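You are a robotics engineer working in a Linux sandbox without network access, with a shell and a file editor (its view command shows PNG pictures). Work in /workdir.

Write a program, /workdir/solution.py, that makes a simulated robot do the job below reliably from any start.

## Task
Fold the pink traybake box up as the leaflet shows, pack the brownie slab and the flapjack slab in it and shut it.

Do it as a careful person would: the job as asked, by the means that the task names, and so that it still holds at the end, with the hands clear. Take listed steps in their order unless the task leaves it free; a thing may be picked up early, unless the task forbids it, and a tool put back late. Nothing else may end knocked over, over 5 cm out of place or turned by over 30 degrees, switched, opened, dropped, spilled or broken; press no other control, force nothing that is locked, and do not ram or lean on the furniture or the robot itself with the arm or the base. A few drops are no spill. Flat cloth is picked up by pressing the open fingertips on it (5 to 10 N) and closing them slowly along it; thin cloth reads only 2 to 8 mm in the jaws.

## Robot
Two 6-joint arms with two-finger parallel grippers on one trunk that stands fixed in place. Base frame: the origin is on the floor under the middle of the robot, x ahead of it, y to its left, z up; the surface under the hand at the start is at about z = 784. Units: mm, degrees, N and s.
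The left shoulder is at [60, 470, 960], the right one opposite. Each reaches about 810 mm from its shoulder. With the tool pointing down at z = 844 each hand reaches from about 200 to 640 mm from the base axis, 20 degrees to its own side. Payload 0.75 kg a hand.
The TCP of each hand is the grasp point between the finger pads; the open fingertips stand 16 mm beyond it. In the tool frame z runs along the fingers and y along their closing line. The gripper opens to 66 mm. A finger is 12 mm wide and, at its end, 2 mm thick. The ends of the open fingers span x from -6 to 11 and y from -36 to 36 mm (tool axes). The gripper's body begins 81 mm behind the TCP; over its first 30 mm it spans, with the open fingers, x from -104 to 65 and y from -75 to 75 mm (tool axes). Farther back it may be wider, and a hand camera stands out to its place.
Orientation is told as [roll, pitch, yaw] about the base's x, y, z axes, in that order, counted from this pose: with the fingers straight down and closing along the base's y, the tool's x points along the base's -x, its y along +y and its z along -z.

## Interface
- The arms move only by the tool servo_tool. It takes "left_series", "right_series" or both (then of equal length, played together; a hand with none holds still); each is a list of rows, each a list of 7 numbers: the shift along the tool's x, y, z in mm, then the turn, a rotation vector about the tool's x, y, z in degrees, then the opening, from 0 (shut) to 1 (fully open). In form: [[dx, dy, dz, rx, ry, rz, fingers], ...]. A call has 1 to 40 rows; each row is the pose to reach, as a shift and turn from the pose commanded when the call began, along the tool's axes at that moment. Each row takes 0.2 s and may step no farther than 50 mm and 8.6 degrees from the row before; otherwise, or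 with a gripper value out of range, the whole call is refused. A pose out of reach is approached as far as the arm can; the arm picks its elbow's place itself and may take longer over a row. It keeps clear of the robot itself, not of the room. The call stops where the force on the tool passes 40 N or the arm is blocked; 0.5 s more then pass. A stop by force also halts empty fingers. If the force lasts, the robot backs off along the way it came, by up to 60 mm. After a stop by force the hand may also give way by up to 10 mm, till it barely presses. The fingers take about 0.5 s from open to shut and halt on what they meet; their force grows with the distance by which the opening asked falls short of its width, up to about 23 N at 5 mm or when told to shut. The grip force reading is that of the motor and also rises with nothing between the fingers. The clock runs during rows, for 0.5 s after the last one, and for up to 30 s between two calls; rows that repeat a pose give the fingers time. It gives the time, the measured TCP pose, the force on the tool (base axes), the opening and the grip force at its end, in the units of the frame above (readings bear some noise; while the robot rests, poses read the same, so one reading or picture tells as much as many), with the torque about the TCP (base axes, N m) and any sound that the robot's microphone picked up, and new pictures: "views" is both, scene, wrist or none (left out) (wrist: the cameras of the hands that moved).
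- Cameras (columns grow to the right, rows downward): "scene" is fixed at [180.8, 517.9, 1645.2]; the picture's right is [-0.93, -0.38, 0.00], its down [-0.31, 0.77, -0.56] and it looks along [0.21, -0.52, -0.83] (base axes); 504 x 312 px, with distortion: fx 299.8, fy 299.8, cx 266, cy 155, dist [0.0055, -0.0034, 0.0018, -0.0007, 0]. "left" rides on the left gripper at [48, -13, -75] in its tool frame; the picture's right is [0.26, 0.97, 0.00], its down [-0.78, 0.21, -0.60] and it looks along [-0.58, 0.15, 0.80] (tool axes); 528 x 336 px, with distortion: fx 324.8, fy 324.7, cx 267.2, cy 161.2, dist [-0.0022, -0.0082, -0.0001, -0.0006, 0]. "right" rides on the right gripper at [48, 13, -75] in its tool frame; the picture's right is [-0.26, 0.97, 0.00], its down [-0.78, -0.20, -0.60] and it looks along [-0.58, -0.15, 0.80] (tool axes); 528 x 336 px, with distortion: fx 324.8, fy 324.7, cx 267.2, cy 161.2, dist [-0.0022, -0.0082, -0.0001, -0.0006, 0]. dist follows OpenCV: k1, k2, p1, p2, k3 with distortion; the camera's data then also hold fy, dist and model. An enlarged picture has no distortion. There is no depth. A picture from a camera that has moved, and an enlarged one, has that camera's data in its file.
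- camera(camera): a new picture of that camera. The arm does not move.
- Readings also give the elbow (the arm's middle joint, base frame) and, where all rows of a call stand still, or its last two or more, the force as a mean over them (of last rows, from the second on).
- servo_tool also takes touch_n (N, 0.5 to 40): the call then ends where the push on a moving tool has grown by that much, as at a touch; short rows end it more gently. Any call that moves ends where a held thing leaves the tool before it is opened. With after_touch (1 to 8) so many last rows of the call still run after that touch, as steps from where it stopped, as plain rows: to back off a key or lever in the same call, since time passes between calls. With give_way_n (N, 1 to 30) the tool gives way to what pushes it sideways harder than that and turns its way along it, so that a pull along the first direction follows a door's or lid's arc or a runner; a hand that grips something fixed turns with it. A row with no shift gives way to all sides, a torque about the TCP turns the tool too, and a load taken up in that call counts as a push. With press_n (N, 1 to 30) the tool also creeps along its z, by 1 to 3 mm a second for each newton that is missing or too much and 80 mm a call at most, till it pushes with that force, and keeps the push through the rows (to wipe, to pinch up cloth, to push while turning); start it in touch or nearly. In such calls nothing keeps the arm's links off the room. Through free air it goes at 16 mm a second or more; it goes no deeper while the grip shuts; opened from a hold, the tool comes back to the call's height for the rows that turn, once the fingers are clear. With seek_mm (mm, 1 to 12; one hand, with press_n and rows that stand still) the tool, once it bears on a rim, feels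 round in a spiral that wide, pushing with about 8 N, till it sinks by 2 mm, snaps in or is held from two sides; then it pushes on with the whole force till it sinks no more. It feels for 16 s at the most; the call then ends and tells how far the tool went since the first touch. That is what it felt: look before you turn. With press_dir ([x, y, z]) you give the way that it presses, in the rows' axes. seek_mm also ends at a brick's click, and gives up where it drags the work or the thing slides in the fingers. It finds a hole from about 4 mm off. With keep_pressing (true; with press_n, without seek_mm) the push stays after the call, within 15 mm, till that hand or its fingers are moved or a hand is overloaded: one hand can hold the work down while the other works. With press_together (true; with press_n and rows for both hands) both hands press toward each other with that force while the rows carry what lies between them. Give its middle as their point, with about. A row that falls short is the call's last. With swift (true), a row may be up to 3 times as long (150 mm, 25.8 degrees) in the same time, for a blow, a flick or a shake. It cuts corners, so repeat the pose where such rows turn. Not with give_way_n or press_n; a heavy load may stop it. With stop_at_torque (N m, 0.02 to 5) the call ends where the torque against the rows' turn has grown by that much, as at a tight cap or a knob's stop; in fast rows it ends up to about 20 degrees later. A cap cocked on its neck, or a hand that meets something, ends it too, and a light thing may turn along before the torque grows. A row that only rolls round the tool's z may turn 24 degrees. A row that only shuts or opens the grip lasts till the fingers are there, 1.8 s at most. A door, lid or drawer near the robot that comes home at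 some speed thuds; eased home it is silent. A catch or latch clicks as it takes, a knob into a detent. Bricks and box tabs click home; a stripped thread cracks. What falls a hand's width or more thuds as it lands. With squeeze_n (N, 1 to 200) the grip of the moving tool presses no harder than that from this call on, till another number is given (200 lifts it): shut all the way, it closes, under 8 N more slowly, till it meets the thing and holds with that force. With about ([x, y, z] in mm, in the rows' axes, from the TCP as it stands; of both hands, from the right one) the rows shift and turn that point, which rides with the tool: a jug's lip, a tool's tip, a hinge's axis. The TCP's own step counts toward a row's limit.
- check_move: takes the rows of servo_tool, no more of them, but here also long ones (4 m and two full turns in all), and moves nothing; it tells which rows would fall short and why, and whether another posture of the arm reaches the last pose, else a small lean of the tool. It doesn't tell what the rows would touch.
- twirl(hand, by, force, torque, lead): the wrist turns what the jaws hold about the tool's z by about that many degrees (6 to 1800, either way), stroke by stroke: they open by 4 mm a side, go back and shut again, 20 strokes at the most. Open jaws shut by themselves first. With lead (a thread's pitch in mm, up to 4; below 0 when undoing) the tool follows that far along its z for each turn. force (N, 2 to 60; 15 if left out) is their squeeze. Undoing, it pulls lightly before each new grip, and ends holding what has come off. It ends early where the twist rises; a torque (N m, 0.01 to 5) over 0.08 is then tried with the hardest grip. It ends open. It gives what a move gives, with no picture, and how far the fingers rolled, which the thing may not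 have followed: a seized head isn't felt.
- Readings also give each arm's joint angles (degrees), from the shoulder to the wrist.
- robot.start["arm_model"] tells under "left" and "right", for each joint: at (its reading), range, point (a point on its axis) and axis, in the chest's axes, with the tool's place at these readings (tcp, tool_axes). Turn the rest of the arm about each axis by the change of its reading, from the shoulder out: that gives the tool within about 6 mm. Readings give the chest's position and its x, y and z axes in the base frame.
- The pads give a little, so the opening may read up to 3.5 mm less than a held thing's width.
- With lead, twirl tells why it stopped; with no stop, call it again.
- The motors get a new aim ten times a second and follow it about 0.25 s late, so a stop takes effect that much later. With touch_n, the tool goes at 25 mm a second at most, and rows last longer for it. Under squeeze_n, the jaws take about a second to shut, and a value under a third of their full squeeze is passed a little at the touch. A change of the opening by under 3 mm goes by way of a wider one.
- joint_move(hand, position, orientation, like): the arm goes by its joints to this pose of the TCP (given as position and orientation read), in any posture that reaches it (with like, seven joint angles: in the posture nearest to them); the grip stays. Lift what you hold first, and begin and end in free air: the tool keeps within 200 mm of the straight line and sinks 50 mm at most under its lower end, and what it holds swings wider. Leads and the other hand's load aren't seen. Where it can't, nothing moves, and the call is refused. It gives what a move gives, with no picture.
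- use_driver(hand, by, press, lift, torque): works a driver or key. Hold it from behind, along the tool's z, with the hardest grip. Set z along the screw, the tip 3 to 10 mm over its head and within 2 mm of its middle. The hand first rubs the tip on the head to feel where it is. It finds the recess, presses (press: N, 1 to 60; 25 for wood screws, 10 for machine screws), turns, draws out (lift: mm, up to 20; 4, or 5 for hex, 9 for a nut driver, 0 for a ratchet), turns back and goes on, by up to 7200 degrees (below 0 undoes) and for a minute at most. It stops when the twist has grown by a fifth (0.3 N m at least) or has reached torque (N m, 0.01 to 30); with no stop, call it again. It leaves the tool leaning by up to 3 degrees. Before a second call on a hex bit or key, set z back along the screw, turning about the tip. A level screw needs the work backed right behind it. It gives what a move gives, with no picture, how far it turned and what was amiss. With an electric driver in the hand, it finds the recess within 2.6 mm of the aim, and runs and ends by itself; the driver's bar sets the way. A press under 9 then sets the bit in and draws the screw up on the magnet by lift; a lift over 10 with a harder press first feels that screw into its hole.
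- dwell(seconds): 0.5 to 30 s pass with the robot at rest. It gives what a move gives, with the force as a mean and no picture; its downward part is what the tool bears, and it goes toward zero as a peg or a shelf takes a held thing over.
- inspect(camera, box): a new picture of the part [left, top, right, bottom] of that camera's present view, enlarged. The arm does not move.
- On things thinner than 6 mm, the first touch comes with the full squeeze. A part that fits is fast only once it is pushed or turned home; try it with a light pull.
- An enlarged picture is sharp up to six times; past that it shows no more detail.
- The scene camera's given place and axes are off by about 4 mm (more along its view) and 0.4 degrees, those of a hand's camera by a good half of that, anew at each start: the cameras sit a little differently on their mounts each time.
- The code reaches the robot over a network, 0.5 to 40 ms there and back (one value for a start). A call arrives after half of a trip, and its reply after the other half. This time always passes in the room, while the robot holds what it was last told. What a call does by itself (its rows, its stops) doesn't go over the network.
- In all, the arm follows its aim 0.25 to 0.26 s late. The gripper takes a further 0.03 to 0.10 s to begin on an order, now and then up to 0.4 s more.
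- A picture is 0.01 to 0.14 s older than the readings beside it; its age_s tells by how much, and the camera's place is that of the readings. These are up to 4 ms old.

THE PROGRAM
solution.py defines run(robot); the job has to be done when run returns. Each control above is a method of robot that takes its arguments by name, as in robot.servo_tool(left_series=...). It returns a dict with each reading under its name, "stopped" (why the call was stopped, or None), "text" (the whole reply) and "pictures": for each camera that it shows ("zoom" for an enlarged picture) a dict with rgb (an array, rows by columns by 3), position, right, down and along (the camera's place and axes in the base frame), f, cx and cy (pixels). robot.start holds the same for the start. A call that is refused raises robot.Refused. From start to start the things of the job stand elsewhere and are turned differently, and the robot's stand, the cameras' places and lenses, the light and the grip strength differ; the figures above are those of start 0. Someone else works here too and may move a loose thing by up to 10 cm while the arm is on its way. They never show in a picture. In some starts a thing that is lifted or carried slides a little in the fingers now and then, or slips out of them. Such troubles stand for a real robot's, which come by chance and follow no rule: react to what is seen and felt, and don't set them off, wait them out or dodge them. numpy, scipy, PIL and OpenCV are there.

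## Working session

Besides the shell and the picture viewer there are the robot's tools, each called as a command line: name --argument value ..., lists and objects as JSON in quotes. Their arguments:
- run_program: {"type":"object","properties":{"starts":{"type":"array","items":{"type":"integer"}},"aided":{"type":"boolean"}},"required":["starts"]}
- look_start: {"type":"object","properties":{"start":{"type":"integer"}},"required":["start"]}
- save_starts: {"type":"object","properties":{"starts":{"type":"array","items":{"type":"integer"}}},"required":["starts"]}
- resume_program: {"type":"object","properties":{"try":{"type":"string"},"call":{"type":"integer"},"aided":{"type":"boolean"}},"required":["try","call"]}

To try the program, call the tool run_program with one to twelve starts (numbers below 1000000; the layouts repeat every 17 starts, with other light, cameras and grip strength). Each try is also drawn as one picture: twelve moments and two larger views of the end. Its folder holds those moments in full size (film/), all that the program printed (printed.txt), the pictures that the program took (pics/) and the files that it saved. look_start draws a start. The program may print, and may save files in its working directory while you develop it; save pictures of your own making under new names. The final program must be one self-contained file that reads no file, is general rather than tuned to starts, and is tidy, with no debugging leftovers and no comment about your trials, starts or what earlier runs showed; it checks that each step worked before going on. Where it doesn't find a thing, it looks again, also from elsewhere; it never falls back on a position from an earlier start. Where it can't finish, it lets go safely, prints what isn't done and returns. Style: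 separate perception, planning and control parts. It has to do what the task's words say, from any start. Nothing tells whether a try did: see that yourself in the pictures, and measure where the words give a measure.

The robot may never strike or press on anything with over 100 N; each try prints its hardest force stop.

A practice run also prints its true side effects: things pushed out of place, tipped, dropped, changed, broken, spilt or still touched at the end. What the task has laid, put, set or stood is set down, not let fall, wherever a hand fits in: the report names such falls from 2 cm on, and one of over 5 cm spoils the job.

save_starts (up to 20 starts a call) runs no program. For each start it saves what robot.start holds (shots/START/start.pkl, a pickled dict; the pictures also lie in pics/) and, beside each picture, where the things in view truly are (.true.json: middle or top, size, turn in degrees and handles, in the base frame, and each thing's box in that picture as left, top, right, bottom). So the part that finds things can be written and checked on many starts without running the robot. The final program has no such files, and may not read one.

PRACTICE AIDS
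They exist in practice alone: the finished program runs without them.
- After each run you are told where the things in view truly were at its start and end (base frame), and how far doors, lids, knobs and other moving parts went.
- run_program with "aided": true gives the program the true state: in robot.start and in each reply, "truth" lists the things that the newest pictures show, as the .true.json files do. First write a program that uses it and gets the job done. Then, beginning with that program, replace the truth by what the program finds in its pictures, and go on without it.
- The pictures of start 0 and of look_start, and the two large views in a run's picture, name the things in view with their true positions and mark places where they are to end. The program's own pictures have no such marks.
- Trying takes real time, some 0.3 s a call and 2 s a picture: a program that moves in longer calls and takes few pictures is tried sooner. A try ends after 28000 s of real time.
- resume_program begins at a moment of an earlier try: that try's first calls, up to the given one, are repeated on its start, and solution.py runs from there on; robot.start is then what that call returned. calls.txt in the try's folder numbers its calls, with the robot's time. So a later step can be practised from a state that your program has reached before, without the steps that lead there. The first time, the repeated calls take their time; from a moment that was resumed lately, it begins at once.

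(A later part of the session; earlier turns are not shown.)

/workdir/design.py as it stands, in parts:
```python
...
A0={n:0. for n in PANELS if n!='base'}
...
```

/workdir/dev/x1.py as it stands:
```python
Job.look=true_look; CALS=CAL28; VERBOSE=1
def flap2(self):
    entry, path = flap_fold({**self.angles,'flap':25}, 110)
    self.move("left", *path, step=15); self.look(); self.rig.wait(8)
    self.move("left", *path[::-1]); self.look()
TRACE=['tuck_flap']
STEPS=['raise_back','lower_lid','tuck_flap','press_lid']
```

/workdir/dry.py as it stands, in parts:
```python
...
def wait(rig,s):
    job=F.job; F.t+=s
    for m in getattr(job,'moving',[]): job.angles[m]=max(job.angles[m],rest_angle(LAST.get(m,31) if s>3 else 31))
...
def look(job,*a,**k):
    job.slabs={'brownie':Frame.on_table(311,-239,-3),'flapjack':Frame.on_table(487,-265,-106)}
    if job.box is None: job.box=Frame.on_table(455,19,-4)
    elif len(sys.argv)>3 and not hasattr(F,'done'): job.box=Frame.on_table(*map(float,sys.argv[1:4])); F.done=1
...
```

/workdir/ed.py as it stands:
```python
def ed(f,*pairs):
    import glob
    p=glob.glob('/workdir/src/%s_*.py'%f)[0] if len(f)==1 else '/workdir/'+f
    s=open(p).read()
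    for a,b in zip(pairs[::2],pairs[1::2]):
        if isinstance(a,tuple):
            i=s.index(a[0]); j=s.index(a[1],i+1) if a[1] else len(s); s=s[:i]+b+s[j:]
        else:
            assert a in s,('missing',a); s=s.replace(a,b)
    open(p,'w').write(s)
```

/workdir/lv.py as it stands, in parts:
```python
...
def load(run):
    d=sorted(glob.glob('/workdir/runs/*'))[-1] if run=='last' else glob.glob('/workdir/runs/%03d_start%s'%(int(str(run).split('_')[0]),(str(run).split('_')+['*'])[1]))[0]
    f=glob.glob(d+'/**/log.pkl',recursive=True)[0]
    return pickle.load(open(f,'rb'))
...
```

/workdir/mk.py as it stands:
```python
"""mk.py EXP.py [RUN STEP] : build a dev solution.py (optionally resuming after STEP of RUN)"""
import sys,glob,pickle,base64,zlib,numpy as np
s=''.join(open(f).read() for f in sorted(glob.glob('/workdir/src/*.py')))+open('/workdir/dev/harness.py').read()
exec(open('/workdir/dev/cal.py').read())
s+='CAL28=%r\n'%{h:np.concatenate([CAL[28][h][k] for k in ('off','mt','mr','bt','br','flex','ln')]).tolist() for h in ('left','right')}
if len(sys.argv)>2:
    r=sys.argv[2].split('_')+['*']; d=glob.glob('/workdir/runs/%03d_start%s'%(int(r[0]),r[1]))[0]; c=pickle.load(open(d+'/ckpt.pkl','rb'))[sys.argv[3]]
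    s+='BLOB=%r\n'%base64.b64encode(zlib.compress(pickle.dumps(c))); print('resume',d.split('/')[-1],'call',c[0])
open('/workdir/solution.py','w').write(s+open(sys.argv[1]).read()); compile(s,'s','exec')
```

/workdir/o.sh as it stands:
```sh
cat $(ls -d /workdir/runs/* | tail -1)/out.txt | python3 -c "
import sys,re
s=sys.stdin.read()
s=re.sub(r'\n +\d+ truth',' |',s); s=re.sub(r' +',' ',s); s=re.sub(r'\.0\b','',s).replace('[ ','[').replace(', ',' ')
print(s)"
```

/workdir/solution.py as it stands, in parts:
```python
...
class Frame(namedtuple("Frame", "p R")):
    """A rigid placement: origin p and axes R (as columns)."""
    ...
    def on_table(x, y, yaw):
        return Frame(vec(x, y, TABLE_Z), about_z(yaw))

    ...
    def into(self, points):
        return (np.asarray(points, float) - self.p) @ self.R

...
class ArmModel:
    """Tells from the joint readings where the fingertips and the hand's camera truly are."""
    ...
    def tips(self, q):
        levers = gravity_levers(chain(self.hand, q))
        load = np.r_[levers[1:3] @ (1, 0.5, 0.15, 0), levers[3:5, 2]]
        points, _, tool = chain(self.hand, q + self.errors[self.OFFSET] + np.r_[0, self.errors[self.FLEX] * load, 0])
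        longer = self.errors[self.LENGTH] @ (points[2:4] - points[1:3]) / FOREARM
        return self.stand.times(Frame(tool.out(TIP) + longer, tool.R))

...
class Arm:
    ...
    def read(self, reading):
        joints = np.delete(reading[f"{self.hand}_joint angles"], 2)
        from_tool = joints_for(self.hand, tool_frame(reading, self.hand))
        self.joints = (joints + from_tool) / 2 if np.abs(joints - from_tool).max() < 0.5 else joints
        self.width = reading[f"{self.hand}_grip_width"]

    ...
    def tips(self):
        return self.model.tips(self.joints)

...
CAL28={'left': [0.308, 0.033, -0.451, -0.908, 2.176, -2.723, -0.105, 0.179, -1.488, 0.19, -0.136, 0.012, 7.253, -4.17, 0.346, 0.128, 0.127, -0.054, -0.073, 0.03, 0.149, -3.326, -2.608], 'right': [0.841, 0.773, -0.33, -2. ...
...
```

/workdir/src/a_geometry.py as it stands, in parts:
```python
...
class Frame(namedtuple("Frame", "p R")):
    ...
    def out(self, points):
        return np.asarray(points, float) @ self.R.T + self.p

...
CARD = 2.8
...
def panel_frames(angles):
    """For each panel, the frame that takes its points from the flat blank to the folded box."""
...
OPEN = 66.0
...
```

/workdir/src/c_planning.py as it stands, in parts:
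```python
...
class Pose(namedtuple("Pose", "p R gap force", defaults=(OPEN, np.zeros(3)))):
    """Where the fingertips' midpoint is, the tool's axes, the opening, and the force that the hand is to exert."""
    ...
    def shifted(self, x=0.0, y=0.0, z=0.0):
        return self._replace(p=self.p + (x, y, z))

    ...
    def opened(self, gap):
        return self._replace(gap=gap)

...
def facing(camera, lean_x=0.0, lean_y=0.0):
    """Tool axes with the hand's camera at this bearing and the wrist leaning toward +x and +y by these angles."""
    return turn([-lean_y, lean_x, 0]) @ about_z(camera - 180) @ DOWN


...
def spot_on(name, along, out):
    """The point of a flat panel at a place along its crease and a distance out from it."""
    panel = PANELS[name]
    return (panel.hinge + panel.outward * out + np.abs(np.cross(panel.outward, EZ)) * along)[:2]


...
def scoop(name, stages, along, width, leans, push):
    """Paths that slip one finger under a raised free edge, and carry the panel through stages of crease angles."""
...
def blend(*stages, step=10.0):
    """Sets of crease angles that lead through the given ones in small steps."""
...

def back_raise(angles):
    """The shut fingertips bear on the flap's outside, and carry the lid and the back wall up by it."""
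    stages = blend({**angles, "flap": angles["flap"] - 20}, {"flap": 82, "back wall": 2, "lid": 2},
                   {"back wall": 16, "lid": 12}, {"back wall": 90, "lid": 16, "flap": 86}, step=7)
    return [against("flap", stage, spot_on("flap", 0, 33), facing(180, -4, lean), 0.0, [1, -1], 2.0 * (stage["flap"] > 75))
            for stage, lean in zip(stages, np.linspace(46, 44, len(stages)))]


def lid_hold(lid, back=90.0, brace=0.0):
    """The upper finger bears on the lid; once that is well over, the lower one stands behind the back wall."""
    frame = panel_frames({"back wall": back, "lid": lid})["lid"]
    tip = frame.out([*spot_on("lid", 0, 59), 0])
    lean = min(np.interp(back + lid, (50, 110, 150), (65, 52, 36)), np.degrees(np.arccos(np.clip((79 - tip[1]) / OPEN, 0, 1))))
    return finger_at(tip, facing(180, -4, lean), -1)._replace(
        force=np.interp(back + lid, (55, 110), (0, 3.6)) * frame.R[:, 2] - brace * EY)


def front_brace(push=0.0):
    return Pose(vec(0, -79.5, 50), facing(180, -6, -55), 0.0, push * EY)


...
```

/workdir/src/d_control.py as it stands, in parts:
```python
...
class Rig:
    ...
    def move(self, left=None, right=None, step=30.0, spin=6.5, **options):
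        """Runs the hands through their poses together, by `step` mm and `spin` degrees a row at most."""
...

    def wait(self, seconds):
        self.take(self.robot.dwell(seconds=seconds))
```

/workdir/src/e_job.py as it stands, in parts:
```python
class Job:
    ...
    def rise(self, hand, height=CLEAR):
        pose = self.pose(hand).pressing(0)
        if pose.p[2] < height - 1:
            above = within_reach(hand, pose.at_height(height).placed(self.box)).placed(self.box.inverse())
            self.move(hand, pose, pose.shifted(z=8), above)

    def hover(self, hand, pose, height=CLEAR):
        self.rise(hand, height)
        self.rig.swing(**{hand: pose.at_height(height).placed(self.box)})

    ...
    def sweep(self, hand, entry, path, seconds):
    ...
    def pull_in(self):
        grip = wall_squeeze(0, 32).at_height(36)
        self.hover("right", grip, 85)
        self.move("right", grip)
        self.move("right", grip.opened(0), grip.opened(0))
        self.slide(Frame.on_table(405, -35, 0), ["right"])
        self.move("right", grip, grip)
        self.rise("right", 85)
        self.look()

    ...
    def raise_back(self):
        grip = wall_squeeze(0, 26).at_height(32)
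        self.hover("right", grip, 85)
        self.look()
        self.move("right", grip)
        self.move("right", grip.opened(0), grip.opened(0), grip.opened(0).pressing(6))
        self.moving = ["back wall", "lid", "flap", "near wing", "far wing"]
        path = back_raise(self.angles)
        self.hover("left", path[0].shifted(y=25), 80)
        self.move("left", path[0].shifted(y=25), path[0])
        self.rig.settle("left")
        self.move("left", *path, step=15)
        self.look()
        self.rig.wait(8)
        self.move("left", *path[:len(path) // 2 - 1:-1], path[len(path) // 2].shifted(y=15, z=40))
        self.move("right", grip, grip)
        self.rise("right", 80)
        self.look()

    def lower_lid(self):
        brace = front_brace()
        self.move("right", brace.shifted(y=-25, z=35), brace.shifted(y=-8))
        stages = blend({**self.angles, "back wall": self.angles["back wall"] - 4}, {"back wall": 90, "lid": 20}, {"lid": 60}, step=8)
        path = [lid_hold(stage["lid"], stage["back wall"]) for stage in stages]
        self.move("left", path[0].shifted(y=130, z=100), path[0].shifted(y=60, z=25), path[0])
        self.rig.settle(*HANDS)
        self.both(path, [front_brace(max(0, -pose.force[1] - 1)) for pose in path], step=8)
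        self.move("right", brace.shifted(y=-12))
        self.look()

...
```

resume_program --try "034_start28" --call 314 --aided true

```text
start 28: the program ran to its end; ended at 769 s after 20 calls; force stops 1, the hardest at 40 N; side effects: none; picture: runs/035_start28/film.png
truly, at the start (base frame, mm): pink traybake box middle [455.0, 19.0, 785.0], turned -4.0 degrees; brownie slab middle [311.0, -239.0, 793.0], turned 87.0 degrees; pink traybake box inside top [455.0, 21.0, 787.0], turned -4.0 degrees; flapjack slab middle [487.0, -265.0, 793.0], turned -16.0 degrees; pink traybake box left side middle [344.0, 28.0, 785.0], turned to -0.0 degrees (shut 90.0, open 0.0); pink traybake box left back ear middle [352.0, 130.0, 785.0], turned to 0.0 degrees (shut 90.0, open 0.0); pink traybake box left front ear middle [336.0, -75.0, 785.0], turned to -0.0 degrees (shut 90.0, open 0.0); pink traybake box back wall middle [463.0, 125.0, 785.0], turned to -0.0 degrees (shut 90.0, open 0.0); pink traybake box front wall middle [447.0, -87.0, 785.0], turned to -0.0 degrees (shut 90.0, open 0.0); pink traybake box left lid wing middle [372.0, 237.0, 785.0], turned to 0.0 degrees (shut 90.0, open 0.0); pink traybake box wall top middle [444.0, -120.0, 785.0], turned to -0.0 degrees (shut 90.0, open 0.0); pink traybake box lid middle [471.0, 226.0, 785.0], turned to 0.0 degrees (shut 90.0, open 0.0); pink traybake box right side middle [566.0, 10.0, 785.0], turned to -0.0 degrees (shut 90.0, open 0.0); pink traybake box inner wall middle [442.0, -152.0, 785.0], turned to 0.0 degrees (shut 90.0, open 0.0); pink traybake box right back ear middle [574.0, 113.0, 785.0], turned to 0.0 degrees (shut 90.0, open 0.0); pink traybake box right front ear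 middle [558.0, -92.0, 785.0], turned to -0.0 degrees (shut 90.0, open 0.0)
truly, at the end (base frame, mm): pink traybake box middle [407.0, -26.0, 785.0], turned 1.0 degrees; brownie slab middle [378.0, -23.0, 796.0], turned 90.0 degrees; pink traybake box inside top [407.0, -25.0, 787.0], turned 1.0 degrees; flapjack slab middle [435.0, -26.0, 796.0], turned -90.0 degrees; pink traybake box wall top middle [408.0, -100.0, 845.0], turned to 80.0 degrees (shut 90.0, open 0.0); pink traybake box front wall middle [408.0, -103.0, 815.0], turned to 89.6 degrees (shut 90.0, open 0.0); pink traybake box lid flap middle [403.0, 262.0, 817.0], turned to 63.3 degrees (shut 90.0, open 0.0); pink traybake box inner wall middle [408.0, -96.0, 816.0], turned to 99.2 degrees (shut 90.0, open 0.0); pink traybake box lid middle [404.0, 181.0, 790.0], turned to 3.7 degrees (shut 90.0, open 0.0); pink traybake box left side middle [326.0, -28.0, 815.0], turned to 89.9 degrees (shut 90.0, open 0.0); pink traybake box right side middle [489.0, -25.0, 815.0], turned to 89.4 degrees (shut 90.0, open 0.0); pink traybake box right lid wing middle [476.0, 184.0, 812.0], turned to 101.2 degrees (shut 90.0, open 0.0); pink traybake box left lid wing middle [330.0, 182.0, 812.0], turned to 97.4 degrees (shut 90.0, open 0.0); pink traybake box left back ear middle [353.0, 51.0, 815.0], turned to 79.8 degrees (shut 90.0, open 0.0); pink traybake box right back ear middle [459.0, 54.0, 815.0], turned to 77.6 degrees (shut 90.0, open 0.0); pink traybake box back wall middle [406.0, 80.0, 785.0], turned to -0.0 degrees (shut 90.0, open 0.0)
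truly, parts that move: pink traybake box left side turns from 90 (shut) to 0 (open) degrees: -0 at the start, -0 to 89.9 on the way, 89.9 at the end; pink traybake box left back ear turns from 90 (shut) to 0 (open) degrees: 0 at the start, 0 to 79.9 on the way, 79.8 at the end; pink traybake box left front ear turns from 90 (shut) to 0 (open) degrees: -0 at the start, -0 to -0 on the way, -0 at the end; pink traybake box back wall turns from 90 (shut) to 0 (open) degrees: -0 at the start, -0.1 to 0.1 on the way, -0 at the end; pink traybake box front wall turns from 90 (shut) to 0 (open) degrees: -0 at the start, -0 to 89.7 on the way, 89.6 at the end; pink traybake box left lid wing turns from 90 (shut) to 0 (open) degrees: 0 at the start, 0 to 97.5 on the way, 97.4 at the end; pink traybake box wall top turns from 90 (shut) to 0 (open) degrees: -0 at the start, -0 to 80.4 on the way, 80 at the end; pink traybake box lid turns from 90 (shut) to 0 (open) degrees: 0 at the start, -0.1 to 3.7 on the way, 3.7 at the end
```

```bash
cd /workdir && ./o.sh | grep -v -e brownie -e flapjack; python3 lv.py last -c5 -s0.55 -kzoom
```

```text
== raise_back call 314 t 724
 315 r [5 152 91] err [1. 3. 5.9] F[-2 -1 -1] w0
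 317 look (407.1 -28.4 1) 
 320 l [1 283 77] err [1.5 -0.5 -3.1] F[0 -1 -1] w66
 324 l [2 8 189] err [2.1 3.7 -5.6] F[-3 3 -1] w0
 325 look (407.1 -26.3 0.9) L=4 FS=89
 327 l [-1 230 191] err [-1.1 -2.1 -4. ] F[0 -1 -2] w0
 328 r [-7 -70 35] err [0.8 1.2 2.6] F[1 1 -1] w26
 330 look (407.1 -26.3 0.9) 
== lower_lid call 330 t 763
 STOP 333 ['stopped in row 10 (left hand): the force on the tool passed its limit at 40 N (the readings are from after the stop); the commanded pose is now the measured one']
EXC Trouble('stopped in row 10 (left hand): the force on the tool passed its limit at 40 N (the readings are from after the stop); the commanded pose is now the measured one') [('lower_lid' 968) ('move' 729) ('noisy_move' 1072) ('move' 631) ('_send' 661)]
 334 look (407.1 -26.3 0.9) 

4
```

```bash
cd /workdir && python3 - <<'E'
from ed import ed
ed('c',("def back_raise","def lid_hold"),'''def flap_lift(angles):
    """The jaws hold the standing flap and lift the lid by it."""
    path = []
    for stage in blend(angles, {"back wall": 30, "lid": 16, "flap": 50}, step=6):
        lean = 90 - stage["back wall"] - stage["lid"] - stage["flap"]
        path.append(Pose(panel_frames(stage)["flap"].out([*spot_on("flap", 0, 24), CARD / 2]), facing(180, 0, lean), 0.0))
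    return path


def back_raise(angles):
    stages = blend(angles, {"back wall": 30, "lid": 14}, {"back wall": 90, "lid": 16}, step=7)
    return scoop("lid", stages, 0, 143.1, [facing(180, -4, 48)] * len(stages), 1.3)


''')
ed('e',('''        path = back_raise(self.angles)''','''        self.move("right", grip, grip)
        self.rise("right", 80)'''),'''        path = flap_lift(self.angles)
        self.move("left", path[0].opened(30))
        self.move("left", path[0], path[0])
        self.move("left", *path, step=15)
        self.look()
        self.rig.wait(3)
        self.move("left", *[path[-1].opened(OPEN)] * 3)
        self.look()
        entry, path = back_raise(self.angles)
        self.sweep("left", entry, path, 8, 170)
        self.move("left", *path[:len(path) // 2 - 2:-1], path[len(path) // 2 - 1].shifted(y=80, z=10))
'''),
'''seconds):
        self.hover(hand, entry[0])''','''seconds, height=CLEAR):
        self.hover(hand, entry[0], height)''',
'''        brace = front_brace()
''','''        assert self.angles["back wall"] > 38
        brace = front_brace()
''')
E
python3 mk.py dev/x1.py 34 flap2; python3 dry.py | head
```

```text
resume 034_start28 call 314
== raise_back call 314 t 724
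   hover:738/rise:735 r.elbow=30
   raise_back:949 r:FR=-6 r:WT=-5 r:IW=-3 r:NFE=-2
   raise_back:953 l.palmz=19
   raise_back:954/settle:707 l.palmz=19
   raise_back:955 l.palmz=19
== lower_lid call 314 t 36
   lower_lid:968 l.palmz=23
   lower_lid:969/settle:707 l.palmz=23
   lower_lid:970/both:942 l.palmz=23 r:FR=0 r:WT=4  File "<stdin>", line 36
    ''')
       ^
SyntaxError: unmatched ')'
```

resume_program --try "034_start28" --call 314 --aided true

```text
start 28: the program ran to its end; ended at 769 s after 20 calls; force stops 1, the hardest at 40 N; side effects: none; picture: runs/036_start28/film.png
truly, at the start (base frame, mm): pink traybake box middle [455.0, 19.0, 785.0], turned -4.0 degrees; brownie slab middle [311.0, -239.0, 793.0], turned 87.0 degrees; pink traybake box inside top [455.0, 21.0, 787.0], turned -4.0 degrees; flapjack slab middle [487.0, -265.0, 793.0], turned -16.0 degrees; pink traybake box left side middle [344.0, 28.0, 785.0], turned to -0.0 degrees (shut 90.0, open 0.0); pink traybake box left back ear middle [352.0, 130.0, 785.0], turned to 0.0 degrees (shut 90.0, open 0.0); pink traybake box left front ear middle [336.0, -75.0, 785.0], turned to -0.0 degrees (shut 90.0, open 0.0); pink traybake box back wall middle [463.0, 125.0, 785.0], turned to -0.0 degrees (shut 90.0, open 0.0); pink traybake box front wall middle [447.0, -87.0, 785.0], turned to -0.0 degrees (shut 90.0, open 0.0); pink traybake box left lid wing middle [372.0, 237.0, 785.0], turned to 0.0 degrees (shut 90.0, open 0.0); pink traybake box wall top middle [444.0, -120.0, 785.0], turned to -0.0 degrees (shut 90.0, open 0.0); pink traybake box lid middle [471.0, 226.0, 785.0], turned to 0.0 degrees (shut 90.0, open 0.0); pink traybake box right side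 middle [566.0, 10.0, 785.0], turned to -0.0 degrees (shut 90.0, open 0.0); pink traybake box inner wall middle [442.0, -152.0, 785.0], turned to 0.0 degrees (shut 90.0, open 0.0); pink traybake box right back ear middle [574.0, 113.0, 785.0], turned to 0.0 degrees (shut 90.0, open 0.0); pink traybake box right front ear middle [558.0, -92.0, 785.0], turned to -0.0 degrees (shut 90.0, open 0.0)
truly, at the end (base frame, mm): pink traybake box middle [407.0, -27.0, 785.0], turned 1.0 degrees; brownie slab middle [378.0, -23.0, 796.0], turned 90.0 degrees; pink traybake box inside top [407.0, -26.0, 787.0], turned 1.0 degrees; flapjack slab middle [435.0, -26.0, 796.0], turned -90.0 degrees; pink traybake box wall top middle [408.0, -101.0, 845.0], turned to 80.0 degrees (shut 90.0, open 0.0); pink traybake box front wall middle [408.0, -104.0, 815.0], turned to 89.6 degrees (shut 90.0, open 0.0); pink traybake box inner wall middle [408.0, -97.0, 816.0], turned to 99.2 degrees (shut 90.0, open 0.0); pink traybake box lid flap middle [403.0, 262.0, 809.0], turned to 63.3 degrees (shut 90.0, open 0.0); pink traybake box lid middle [404.0, 180.0, 786.0], turned to 0.6 degrees (shut 90.0, open 0.0); pink traybake box left side middle [326.0, -29.0, 815.0], turned to 89.9 degrees (shut 90.0, open 0.0); pink traybake box right side middle [489.0, -26.0, 815.0], turned to 89.4 degrees (shut 90.0, open 0.0); pink traybake box right lid wing middle [477.0, 184.0, 808.0], turned to 101.2 degrees (shut 90.0, open 0.0); pink traybake box left lid wing middle [330.0, 182.0, 808.0], turned to 97.4 degrees (shut 90.0, open 0.0); pink traybake box left back ear middle [353.0, 50.0, 815.0], turned to 79.8 degrees (shut 90.0, open 0.0); pink traybake box right back ear middle [459.0,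 53.0, 815.0], turned to 77.6 degrees (shut 90.0, open 0.0); pink traybake box back wall middle [406.0, 79.0, 785.0], turned to -0.0 degrees (shut 90.0, open 0.0)
truly, parts that move: pink traybake box left side turns from 90 (shut) to 0 (open) degrees: -0 at the start, -0 to 89.9 on the way, 89.9 at the end; pink traybake box left back ear turns from 90 (shut) to 0 (open) degrees: 0 at the start, 0 to 79.9 on the way, 79.8 at the end; pink traybake box left front ear turns from 90 (shut) to 0 (open) degrees: -0 at the start, -0 to -0 on the way, -0 at the end; pink traybake box back wall turns from 90 (shut) to 0 (open) degrees: -0 at the start, -0.1 to -0 on the way, -0 at the end; pink traybake box front wall turns from 90 (shut) to 0 (open) degrees: -0 at the start, -0 to 89.9 on the way, 89.6 at the end; pink traybake box left lid wing turns from 90 (shut) to 0 (open) degrees: 0 at the start, 0 to 97.5 on the way, 97.4 at the end; pink traybake box wall top turns from 90 (shut) to 0 (open) degrees: -0 at the start, -0 to 80.4 on the way, 80 at the end; pink traybake box lid turns from 90 (shut) to 0 (open) degrees: 0 at the start, 0 to 0.6 on the way, 0.6 at the end
```

```bash
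cd /workdir && ./o.sh | grep -v -e brownie -e flapjack; python3 lv.py last -c5 -s0.55 -kzoom
```

```text
== raise_back call 314 t 724
 315 r [6 152 88] err [2. 2.9 3.2] F[3 6 0] w0
 317 look (407.3 -28.2 0.9) 
 320 l [1 283 78] err [2.6 -0.9 -2.1] F[2 0 -1] w66
 324 l [2 7 191] err [1.9 2.9 -3.6] F[-2 3 -2] w0
 325 look (407.1 -27.4 0.8) FS=89
 327 l [-1 230 192] err [-1. -2.3 -2.6] F[-1 0 -1] w0
 328 r [-6 -69 36] err [2. 2.5 3.9] F[1 2 0] w26
 330 look (407.1 -27.4 0.8) 
== lower_lid call 330 t 763
 STOP 333 ['stopped in row 10 (left hand): the force on the tool passed its limit at 40 N (the readings are from after the stop); the commanded pose is now the measured one']
EXC Trouble('stopped in row 10 (left hand): the force on the tool passed its limit at 40 N (the readings are from after the stop); the commanded pose is now the measured one') [('lower_lid' 968) ('move' 729) ('noisy_move' 1072) ('move' 631) ('_send' 661)]
 334 look (407.1 -27.4 0.8) 

4
```

```bash
cd /workdir && python3 - <<'E'
from ed import ed
ed('c',("def back_raise","def lid_hold"),'''def flap_lift(angles):
    """The jaws hold the standing flap and lift the lid by it."""
    path = []
    for stage in blend(angles, {"back wall": 30, "lid": 16, "flap": 50}, step=6):
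        lean = 90 - stage["back wall"] - stage["lid"] - stage["flap"]
        path.append(Pose(panel_frames(stage)["flap"].out([*spot_on("flap", 0, 24), CARD / 2]), facing(180, 0, lean), 0.0))
    return path


def back_raise(angles):
    stages = blend(angles, {"back wall": 30, "lid": 14}, {"back wall": 90, "lid": 16}, step=7)
    return scoop("lid", stages, 0, 143.1, [facing(180, -4, 48)] * len(stages), 1.3)


''')
ed('e',('''        path = back_raise(self.angles)''','''        self.move("right", grip, grip)
        self.rise("right", 80)'''),'''        path = flap_lift(self.angles)
        self.move("left", path[0].opened(30))
        self.move("left", path[0], path[0])
        self.move("left", *path, step=15)
        self.look()
        self.rig.wait(3)
        self.move("left", *[path[-1].opened(OPEN)] * 3)
        self.look()
        entry, path = back_raise(self.angles)
        self.sweep("left", entry, path, 8, 170)
        self.move("left", *path[:len(path) // 2 - 2:-1], path[len(path) // 2 - 1].shifted(y=80, z=10))
''',
'''seconds):
        self.hover(hand, entry[0])''','''seconds, height=CLEAR):
        self.hover(hand, entry[0], height)''',
'''        brace = front_brace()
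''','''        assert self.angles["back wall"] > 38
        brace = front_brace()
''')
E
python3 mk.py dev/x1.py 34 flap2; python3 dry.py | head
```

```text
resume 034_start28 call 314
== raise_back call 314 t 724
   hover:744/rise:741 r.elbow=30
   raise_back:955 r:FR=-6 r:WT=-5 r:IW=-3 r:NFE=-2
== lower_lid call 314 t 49
   lower_lid:980/both:948 r:FR=0 r:WT=4
== tuck_flap call 314 t 62
   tuck_flap:987 hands=-4
   tuck_flap:988/settle:713 hands=0
   tuck_flap:990/both:948 hands=1
   tuck_flap:992/both:948 r:WT=4 r:IW=4
```

resume_program --try "034_start28" --call 314 --aided true

```text
start 28: the program ran to its end; ended at 779 s after 26 calls; force stops 0; side effects: none; picture: runs/037_start28/film.png
truly, at the start (base frame, mm): pink traybake box middle [455.0, 19.0, 785.0], turned -4.0 degrees; brownie slab middle [311.0, -239.0, 793.0], turned 87.0 degrees; pink traybake box inside top [455.0, 21.0, 787.0], turned -4.0 degrees; flapjack slab middle [487.0, -265.0, 793.0], turned -16.0 degrees; pink traybake box left side middle [344.0, 28.0, 785.0], turned to -0.0 degrees (shut 90.0, open 0.0); pink traybake box left back ear middle [352.0, 130.0, 785.0], turned to 0.0 degrees (shut 90.0, open 0.0); pink traybake box left front ear middle [336.0, -75.0, 785.0], turned to -0.0 degrees (shut 90.0, open 0.0); pink traybake box back wall middle [463.0, 125.0, 785.0], turned to -0.0 degrees (shut 90.0, open 0.0); pink traybake box front wall middle [447.0, -87.0, 785.0], turned to -0.0 degrees (shut 90.0, open 0.0); pink traybake box left lid wing middle [372.0, 237.0, 785.0], turned to 0.0 degrees (shut 90.0, open 0.0); pink traybake box wall top middle [444.0, -120.0, 785.0], turned to -0.0 degrees (shut 90.0, open 0.0); pink traybake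 box lid middle [471.0, 226.0, 785.0], turned to 0.0 degrees (shut 90.0, open 0.0); pink traybake box right side middle [566.0, 10.0, 785.0], turned to -0.0 degrees (shut 90.0, open 0.0); pink traybake box inner wall middle [442.0, -152.0, 785.0], turned to 0.0 degrees (shut 90.0, open 0.0); pink traybake box right back ear middle [574.0, 113.0, 785.0], turned to 0.0 degrees (shut 90.0, open 0.0); pink traybake box right front ear middle [558.0, -92.0, 785.0], turned to -0.0 degrees (shut 90.0, open 0.0)
truly, at the end (base frame, mm): pink traybake box middle [407.0, -26.0, 785.0], turned 1.0 degrees; brownie slab middle [378.0, -22.0, 796.0], turned 90.0 degrees; pink traybake box inside top [407.0, -24.0, 787.0], turned 1.0 degrees; flapjack slab middle [435.0, -25.0, 796.0], turned -90.0 degrees; pink traybake box wall top middle [408.0, -99.0, 845.0], turned to 80.3 degrees (shut 90.0, open 0.0); pink traybake box inner wall middle [408.0, -96.0, 816.0], turned to 98.9 degrees (shut 90.0, open 0.0); pink traybake box front wall middle [408.0, -103.0, 815.0], turned to 89.6 degrees (shut 90.0, open 0.0); pink traybake box left side middle [325.0, -27.0, 815.0], turned to 89.4 degrees (shut 90.0, open 0.0); pink traybake box right side middle [489.0, -25.0, 815.0], turned to 88.8 degrees (shut 90.0, open 0.0); pink traybake box left back ear middle [354.0, 52.0, 815.0], turned to 80.3 degrees (shut 90.0, open 0.0); pink traybake box lid flap middle [404.0, 271.0, 812.0], turned to 39.5 degrees (shut 90.0, open 0.0); pink traybake box right back ear middle [460.0, 54.0, 815.0], turned to 78.0 degrees (shut 90.0, open 0.0); pink traybake box right lid wing middle [477.0, 184.0, 813.0], turned to 101.2 degrees (shut 90.0, open 0.0); pink traybake box left lid wing middle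 [331.0, 182.0, 813.0], turned to 97.4 degrees (shut 90.0, open 0.0); pink traybake box lid middle [405.0, 181.0, 790.0], turned to 3.5 degrees (shut 90.0, open 0.0); pink traybake box back wall middle [406.0, 80.0, 785.0], turned to 0.4 degrees (shut 90.0, open 0.0)
truly, parts that move: pink traybake box left side turns from 90 (shut) to 0 (open) degrees: -0 at the start, -0 to 89.9 on the way, 89.4 at the end; pink traybake box left back ear turns from 90 (shut) to 0 (open) degrees: 0 at the start, 0 to 80.3 on the way, 80.3 at the end; pink traybake box left front ear turns from 90 (shut) to 0 (open) degrees: -0 at the start, -0 to 89.6 on the way, 89.6 at the end; pink traybake box back wall turns from 90 (shut) to 0 (open) degrees: -0 at the start, -0.1 to 17.5 on the way, 0.4 at the end; pink traybake box front wall turns from 90 (shut) to 0 (open) degrees: -0 at the start, -0 to 90.4 on the way, 89.6 at the end; pink traybake box left lid wing turns from 90 (shut) to 0 (open) degrees: 0 at the start, 0 to 97.5 on the way, 97.4 at the end; pink traybake box wall top turns from 90 (shut) to 0 (open) degrees: -0 at the start, -0 to 81.1 on the way, 80.3 at the end; pink traybake box lid turns from 90 (shut) to 0 (open) degrees: 0 at the start, -0.1 to 29.6 on the way, 3.5 at the end
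```

```bash
cd /workdir && ./o.sh | grep -v -e brownie -e flapjack; python3 lv.py last -c5 -s0.55 -kzoom
```

```text
== raise_back call 314 t 724
 315 r [5 152 92] err [1.3 3.4 6.5] F[1 3 0] w0
 317 look (407.6 -27.5 0.9) 
 323 look (407.7 -26.9 0.9) WT=81 BW=17 L=30 FL=48 FS=89 tilt 2
 326 look (407.2 -25.6 0.6) BW=1 L=8 FL=58
 332 l [-1 233 87] err [-0.5 -2.6 0.8] F[0 -1 -1] w66
 333 l [-5 17 209] err [-4. -2.5 -3.4] F[-2 2 -2] w66
 334 look (407.2 -25.9 0.6) L=4 FL=39
 336 l [-1 245 188] err [0.4 -4. 0.2] F[1 0 -1] w66
 337 r [-7 -68 35] err [1.1 2.5 3.1] F[1 1 0] w26
 339 look (407.2 -26 0.6) 
== lower_lid call 339 t 779
EXC AssertionError() [('lower_lid' 973)]
 340 look (407.2 -26 0.6) 

6
```

```bash
cd /workdir && python3 lv.py last 317 334 -c2 -s1.1 -kzoom; cat > /tmp/a.py <<'E'
import sys; sys.path.insert(0,'/workdir')
import lv,glob
exec(open('/workdir/solution.py').read())
L=lv.load('last'); M=ArmModel('left',np.array(CAL28['left'])); B=Frame.on_table(407.2,-25.6,.6)
for e in L:
    r=e['r']
    if e['call']=='servo_tool' and 'left_series' in e['kw']:
        T=M.tips(np.delete(r['left_joint angles'],2))
        print(e['n'],len(e['kw']['left_series']),B.into(T.out((0,r['left_grip_width']/2,0))),r['left_grip_width'],r['left_force'])
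E
python3 /tmp/a.py
```

```text
4
320 4 [ -0.1 301.6  15.7] 30.4 [1.0, 0.7, -0.4]
321 4 [  0.3 288.1  22.6] 1.9 [-0.4, -1.2, 0.7]
322 18 [  0.1 224.3 155.9] 1.9 [0.2, 0.1, -2.8]
325 6 [ -0.2 256.  159.7] 65.9 [-0.4, 1.1, -0.8]
327 5 [ -0.3 255.2 171. ] 65.9 [-0.8, 0.7, -1.4]
328 7 [  2.5 283.3 149.1] 65.9 [5.6, -1.3, -0.4]
329 4 [  1.8 287.4 145.3] 65.9 [2.4, -0.9, -0.7]
330 7 [  1.6 288.5  20.5] 65.9 [0.6, -0.1, 1.7]
331 3 [  0.5 287.8  19.7] 65.9 [2.0, -0.6, -0.8]
332 23 [ -0.4 255.1  62.5] 65.9 [-0.3, -0.8, -0.8]
333 26 [ -4.   39.1 184.6] 65.9 [-1.8, 2.2, -2.1]
336 13 [  0.1 266.5 163.3] 65.9 [1.3, 0.0, -1.0]
```

View /workdir/pics/m.png

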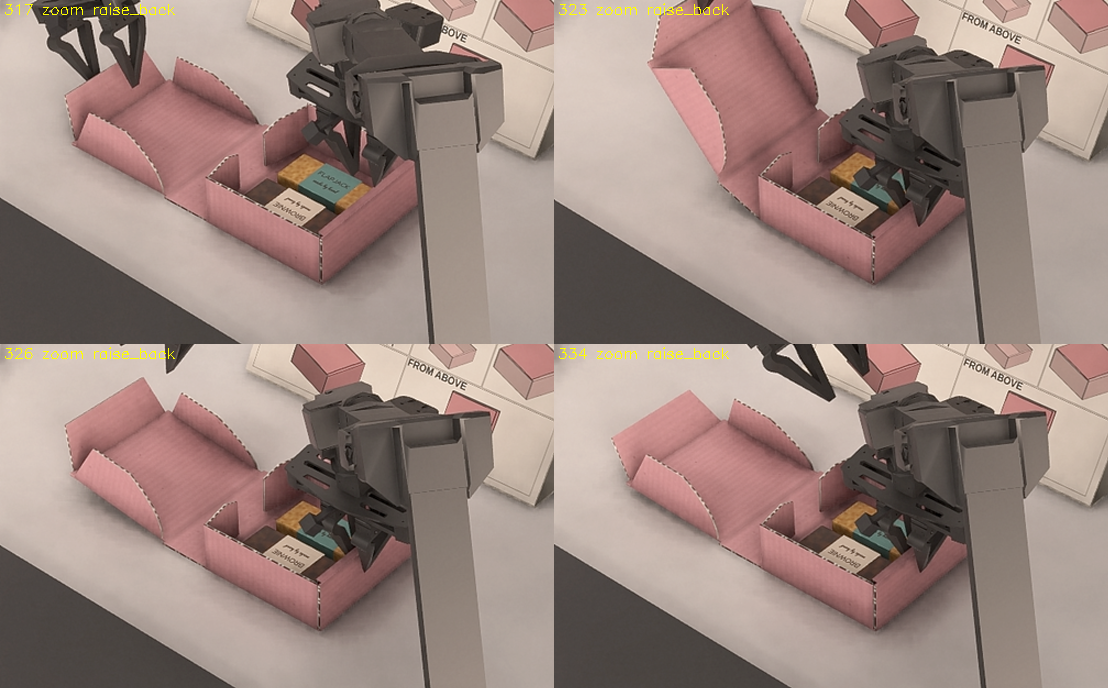

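```bash
cd /workdir && python3 - <<'E'
from ed import ed
ed('c','''    return scoop("lid", stages, 0, 143.1, [facing(180, -4, 48)] * len(stages), 1.3)
''','''    entry, path = scoop("lid", stages, 0, 143.1, [facing(180, -4, 48)] * len(stages), 1.3)
    return [entry[0].shifted(y=36), entry[1].shifted(y=-4)], path
''')
E
python3 mk.py dev/x1.py 34 flap2
```

```text
resume 034_start28 call 314
```

resume_program --try "034_start28" --call 314 --aided true

```text
start 28: the program ran to its end; ended at 781 s after 26 calls; force stops 0; side effects: none; picture: runs/038_start28/film.png
truly, at the start (base frame, mm): pink traybake box middle [455.0, 19.0, 785.0], turned -4.0 degrees; brownie slab middle [311.0, -239.0, 793.0], turned 87.0 degrees; pink traybake box inside top [455.0, 21.0, 787.0], turned -4.0 degrees; flapjack slab middle [487.0, -265.0, 793.0], turned -16.0 degrees; pink traybake box left side middle [344.0, 28.0, 785.0], turned to -0.0 degrees (shut 90.0, open 0.0); pink traybake box left back ear middle [352.0, 130.0, 785.0], turned to 0.0 degrees (shut 90.0, open 0.0); pink traybake box left front ear middle [336.0, -75.0, 785.0], turned to -0.0 degrees (shut 90.0, open 0.0); pink traybake box back wall middle [463.0, 125.0, 785.0], turned to -0.0 degrees (shut 90.0, open 0.0); pink traybake box front wall middle [447.0, -87.0, 785.0], turned to -0.0 degrees (shut 90.0, open 0.0); pink traybake box left lid wing middle [372.0, 237.0, 785.0], turned to 0.0 degrees (shut 90.0, open 0.0); pink traybake box wall top middle [444.0, -120.0, 785.0], turned to -0.0 degrees (shut 90.0, open 0.0); pink traybake box lid middle [471.0, 226.0, 785.0], turned to 0.0 degrees (shut 90.0, open 0.0); pink traybake box right side middle [566.0, 10.0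, 785.0], turned to -0.0 degrees (shut 90.0, open 0.0); pink traybake box inner wall middle [442.0, -152.0, 785.0], turned to 0.0 degrees (shut 90.0, open 0.0); pink traybake box right back ear middle [574.0, 113.0, 785.0], turned to 0.0 degrees (shut 90.0, open 0.0); pink traybake box right front ear middle [558.0, -92.0, 785.0], turned to -0.0 degrees (shut 90.0, open 0.0)
truly, at the end (base frame, mm): pink traybake box middle [407.0, -26.0, 785.0], turned 1.0 degrees; brownie slab middle [379.0, -23.0, 796.0], turned 90.0 degrees; pink traybake box inside top [407.0, -25.0, 787.0], turned 1.0 degrees; flapjack slab middle [435.0, -26.0, 796.0], turned -90.0 degrees; pink traybake box wall top middle [408.0, -100.0, 845.0], turned to 80.4 degrees (shut 90.0, open 0.0); pink traybake box inner wall middle [408.0, -96.0, 816.0], turned to 98.8 degrees (shut 90.0, open 0.0); pink traybake box front wall middle [408.0, -103.0, 815.0], turned to 89.6 degrees (shut 90.0, open 0.0); pink traybake box left side middle [326.0, -27.0, 815.0], turned to 89.4 degrees (shut 90.0, open 0.0); pink traybake box right side middle [490.0, -25.0, 815.0], turned to 88.8 degrees (shut 90.0, open 0.0); pink traybake box lid flap middle [404.0, 251.0, 851.0], turned to 63.4 degrees (shut 90.0, open 0.0); pink traybake box left back ear middle [354.0, 51.0, 815.0], turned to 80.4 degrees (shut 90.0, open 0.0); pink traybake box right back ear middle [460.0, 54.0, 815.0], turned to 78.0 degrees (shut 90.0, open 0.0); pink traybake box right lid wing middle [478.0, 176.0, 829.0], turned to 101.1 degrees (shut 90.0, open 0.0); pink traybake box left lid wing middle [331.0, 174.0, 829.0], turned to 97.4 degrees (shut 90.0, open 0.0); pink traybake box lid middle [405.0, 178.0, 806.0], turned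 to 15.2 degrees (shut 90.0, open 0.0); pink traybake box back wall middle [406.0, 80.0, 786.0], turned to 1.2 degrees (shut 90.0, open 0.0)
truly, parts that move: pink traybake box left side turns from 90 (shut) to 0 (open) degrees: -0 at the start, -0 to 89.9 on the way, 89.4 at the end; pink traybake box left back ear turns from 90 (shut) to 0 (open) degrees: 0 at the start, 0 to 80.4 on the way, 80.4 at the end; pink traybake box left front ear turns from 90 (shut) to 0 (open) degrees: -0 at the start, -0 to -0 on the way, -0 at the end; pink traybake box back wall turns from 90 (shut) to 0 (open) degrees: -0 at the start, -0.1 to 17.5 on the way, 1.2 at the end; pink traybake box front wall turns from 90 (shut) to 0 (open) degrees: -0 at the start, -0 to 90.4 on the way, 89.6 at the end; pink traybake box left lid wing turns from 90 (shut) to 0 (open) degrees: 0 at the start, 0 to 97.5 on the way, 97.4 at the end; pink traybake box wall top turns from 90 (shut) to 0 (open) degrees: -0 at the start, -0 to 81.3 on the way, 80.4 at the end; pink traybake box lid turns from 90 (shut) to 0 (open) degrees: 0 at the start, 0 to 29.4 on the way, 15.2 at the end
```

```bash
cd /workdir && ./o.sh | grep -v -e brownie -e flapjack; python3 /tmp/a.py; cat > /tmp/b.py <<'E'
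exec(open('/workdir/design.py').read())
e,p=back_raise({**A0,'back wall':1,'lid':8,'flap':58})
for q in e+p: print(q.p+33*q.R[:,1],end=' ')
E
python3 /tmp/b.py
```

```text
== raise_back call 314 t 724
 315 r [6 152 88] err [2. 2.9 3.2] F[3 6 0] w0
 317 look (407.3 -28.2 0.9) 
 323 look (407.7 -27.7 0.9) WT=81 BW=17 L=29 FL=48 FS=89 tilt 2
 326 look (407 -26.4 0.8) BW=1 L=8 FL=58
 327 l [1 222 167] err [0.4 -1.1 -2.8] F[0 0 -1] w66
 332 l [2 235 88] err [2.6 -1. 1.6] F[1 0 0] w66
 334 look (407.4 -26.2 0.7) L=15 FL=63
 336 l [1 246 188] err [2.1 -3.3 1.1] F[3 -1 -2] w66
 339 look (407.4 -26.3 0.7) 
== lower_lid call 339 t 781
EXC AssertionError() [('lower_lid' 974)]
 340 look (407.4 -26.3 0.7) 

320 4 [ -0.3 300.5  15.1] 30.4 [1.2, -1.2, -0.8]
321 4 [ -0.3 287.4  22.4] 1.9 [0.3, -0.7, -0.7]
322 18 [  0.3 223.5 155.9] 1.9 [1.0, 0.7, -2.2]
325 6 [ -0.1 254.8 159.7] 65.9 [-1.8, 2.0, -1.5]
327 5 [ -0.3 254.  170.5] 65.9 [-0.1, 0.2, -0.7]
328 8 [  0.7 311.7 148.2] 65.9 [4.6, -0.8, -0.2]
329 4 [ -0.4 322.7 144.9] 65.9 [3.0, 0.5, -0.2]
330 7 [ -2.4 323.4  19.7] 65.9 [-3.0, 0.4, -0.2]
331 3 [  0.9 323.3  19.3] 65.9 [0.6, -0.2, 0.1]
332 33 [  1.5 255.4  63.2] 65.9 [1.3, 0.0, -0.3]
333 26 [ -2.4  38.3 187. ] 65.9 [-3.9, 1.9, -1.2]
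336 13 [  1.9 266.9 164. ] 65.9 [2.7, -1.1, -1.9]
[  0.  324.1   9.4] [  0.  269.1   9.4] [  0.  263.9  38.9] [  0.  257.6  61.6] [  0.  248.7  83.2] [  0.  237.2 103.5] [  0.  223.8 121.6] [  0.  208.4 138.3] [  0.  191.2 152.9] [  0.  172.3 165.5] [  0.  152.1 175.6] [  0.  130.9 183.3] [  0.  109.  188.5] [  0.   86.6 191. ] [  0.   64.  190.8] [  0.   41.7 187.9] 
```

```bash
cd /workdir && python3 - <<'E'
from ed import ed
ed('c','''    stages = blend(angles, {"back wall": 30, "lid": 14}, {"back wall": 90, "lid": 16}, step=7)
''','''    stages = blend(angles, {"back wall": 18, "lid": 30}, {"back wall": 50, "lid": 32}, {"back wall": 88, "lid": 22}, step=7)
''')
E
sed -i "s/TRACE=.*/TRACE=['sweep','tuck_flap']/" dev/x1.py; python3 mk.py dev/x1.py 34 flap2
```

```text
resume 034_start28 call 314
```

resume_program --try "034_start28" --call 314 --aided true

```text
start 28: the program ran to its end; ended at 798 s after 61 calls; force stops 0; side effects: none; picture: runs/039_start28/film.png
truly, at the start (base frame, mm): pink traybake box middle [455.0, 19.0, 785.0], turned -4.0 degrees; brownie slab middle [311.0, -239.0, 793.0], turned 87.0 degrees; pink traybake box inside top [455.0, 21.0, 787.0], turned -4.0 degrees; flapjack slab middle [487.0, -265.0, 793.0], turned -16.0 degrees; pink traybake box left side middle [344.0, 28.0, 785.0], turned to -0.0 degrees (shut 90.0, open 0.0); pink traybake box left back ear middle [352.0, 130.0, 785.0], turned to 0.0 degrees (shut 90.0, open 0.0); pink traybake box left front ear middle [336.0, -75.0, 785.0], turned to -0.0 degrees (shut 90.0, open 0.0); pink traybake box back wall middle [463.0, 125.0, 785.0], turned to -0.0 degrees (shut 90.0, open 0.0); pink traybake box front wall middle [447.0, -87.0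, 785.0], turned to -0.0 degrees (shut 90.0, open 0.0); pink traybake box left lid wing middle [372.0, 237.0, 785.0], turned to 0.0 degrees (shut 90.0, open 0.0); pink traybake box wall top middle [444.0, -120.0, 785.0], turned to -0.0 degrees (shut 90.0, open 0.0); pink traybake box lid middle [471.0, 226.0, 785.0], turned to 0.0 degrees (shut 90.0, open 0.0); pink traybake box right side middle [566.0, 10.0, 785.0], turned to -0.0 degrees (shut 90.0, open 0.0); pink traybake box inner wall middle [442.0, -152.0, 785.0], turned to 0.0 degrees (shut 90.0, open 0.0); pink traybake box right back ear middle [574.0, 113.0, 785.0], turned to 0.0 degrees (shut 90.0, open 0.0); pink traybake box right front ear middle [558.0, -92.0, 785.0], turned to -0.0 degrees (shut 90.0, open 0.0)
truly, at the end (base frame, mm): pink traybake box middle [407.0, -27.0, 785.0], turned 1.0 degrees; brownie slab middle [378.0, -24.0, 796.0], turned 90.0 degrees; pink traybake box inside top [407.0, -26.0, 787.0], turned 1.0 degrees; flapjack slab middle [435.0, -27.0, 796.0], turned -90.0 degrees; pink traybake box wall top middle [408.0, -101.0, 845.0], turned to 80.2 degrees (shut 90.0, open 0.0); pink traybake box inner wall middle [408.0, -97.0, 816.0], turned to 99.0 degrees (shut 90.0, open 0.0); pink traybake box front wall middle [408.0, -104.0, 815.0], turned to 89.6 degrees (shut 90.0, open 0.0); pink traybake box left front ear middle [355.0, -101.0, 815.0], turned to 89.6 degrees (shut 90.0, open 0.0); pink traybake box lid flap middle [404.0, 239.0, 873.0], turned to 63.5 degrees (shut 90.0, open 0.0); pink traybake box left side middle [325.0, -28.0, 815.0], turned to 89.3 degrees (shut 90.0, open 0.0); pink traybake box right side middle [489.0, -26.0, 815.0], turned to 88.8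 degrees (shut 90.0, open 0.0); pink traybake box left back ear middle [353.0, 50.0, 815.0], turned to 80.6 degrees (shut 90.0, open 0.0); pink traybake box right lid wing middle [477.0, 168.0, 839.0], turned to 101.1 degrees (shut 90.0, open 0.0); pink traybake box left lid wing middle [330.0, 166.0, 840.0], turned to 97.4 degrees (shut 90.0, open 0.0); pink traybake box right back ear middle [459.0, 53.0, 815.0], turned to 78.0 degrees (shut 90.0, open 0.0); pink traybake box lid middle [404.0, 173.0, 818.0], turned to 22.0 degrees (shut 90.0, open 0.0)
truly, parts that move: pink traybake box left side turns from 90 (shut) to 0 (open) degrees: -0 at the start, -0 to 89.9 on the way, 89.3 at the end; pink traybake box left back ear turns from 90 (shut) to 0 (open) degrees: 0 at the start, 0 to 80.6 on the way, 80.6 at the end; pink traybake box left front ear turns from 90 (shut) to 0 (open) degrees: -0 at the start, -0 to 89.6 on the way, 89.6 at the end; pink traybake box back wall turns from 90 (shut) to 0 (open) degrees: -0 at the start, -0.1 to 18.7 on the way, 2.8 at the end; pink traybake box front wall turns from 90 (shut) to 0 (open) degrees: -0 at the start, -0 to 90.4 on the way, 89.6 at the end; pink traybake box left lid wing turns from 90 (shut) to 0 (open) degrees: 0 at the start, 0 to 97.5 on the way, 97.4 at the end; pink traybake box wall top turns from 90 (shut) to 0 (open) degrees: -0 at the start, -0 to 81.1 on the way, 80.2 at the end; pink traybake box lid turns from 90 (shut) to 0 (open) degrees: 0 at the start, -0.1 to 64.7 on the way, 22 at the end
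```

```bash
cd /workdir && ./o.sh | grep -v -e brownie -e flapjack
```

```text
== raise_back call 314 t 724
 315 r [5 152 91] err [1. 3. 5.9] F[-2 -1 -1] w0
 317 look (407.1 -28.4 1) 
 323 look (406.9 -28.3 0.8) WT=81 BW=17 L=29 FL=48 FS=89 tilt 2
 326 look (406.8 -27.1 0.8) BW=1 L=8 FL=58
 l[0 303 57] e[1 0 0] 331 look (406.8 -27.1 0.8) 
 l[-1 302 45] e[0 0 1] 333 look (406.8 -27.1 0.8) 
 l[-1 303 33] e[0 1 -2] 336 look (406.8 -27 0.8) 
 l[0 247 34] e[0 0 -1] 338 look (406.8 -27 0.8) 
 l[1 240 69] e[1 0 1] 340 look (406.9 -27 0.8) BW=6 L=13
 l[0 230 96] e[1 0 0] 342 look (406.9 -27 0.8) BW=10 L=18
 l[-1 217 120] e[0 1 -1] 344 look (406.8 -27.1 0.9) BW=14 L=23
 l[-1 202 140] e[0 1 -1] 346 look (406.8 -27.3 0.8) BW=18 L=29
 l[-1 185 156] e[0 0 -2] 348 look (406.9 -27.8 0.8) L=37 tilt 1
 l[0 169 169] e[0 0 -3] 350 look (406.9 -28.1 0.8) L=45 tilt 1
 l[-2 151 182] e[-1 0 -2] 352 look (407 -27.6 0.7) L=54
 l[0 131 193] e[1 -1 -1] 354 look (406.9 -27.3 0.7) L=59
 l[0 112 201] e[1 0 -1] 356 look (406.9 -27.1 0.7) L=63 FL=63
 l[0 96 206] e[1 0 -1] 358 look (406.9 -27.1 0.7) BW=16 L=65 FL=69
 l[-3 79 209] e[-2 -1 -1] 360 look (406.9 -27.3 0.7) BW=3 L=22 FL=64
 l[-2 62 212] e[-1 -1 -1] 362 look (406.9 -27.3 0.7) 
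 l[-2 45 211] e[-1 -1 -2] 364 look (406.9 -27.3 0.7) 
 l[-2 26 212] e[-2 -3 0] 366 look (406.9 -27.3 0.7) 
 l[-1 11 209] e[0 -2 -1] 368 look (406.9 -27.3 0.7) 
 369 look (406.9 -27.3 0.7) 
 372 r [-6 -68 37] err [1.8 2.8 5.2] F[1 1 0] w26
 374 look (406.9 -27.2 0.7) 
== lower_lid call 374 t 798
EXC AssertionError() [('lower_lid' 974)]
 375 look (406.9 -27.2 0.7) 
```

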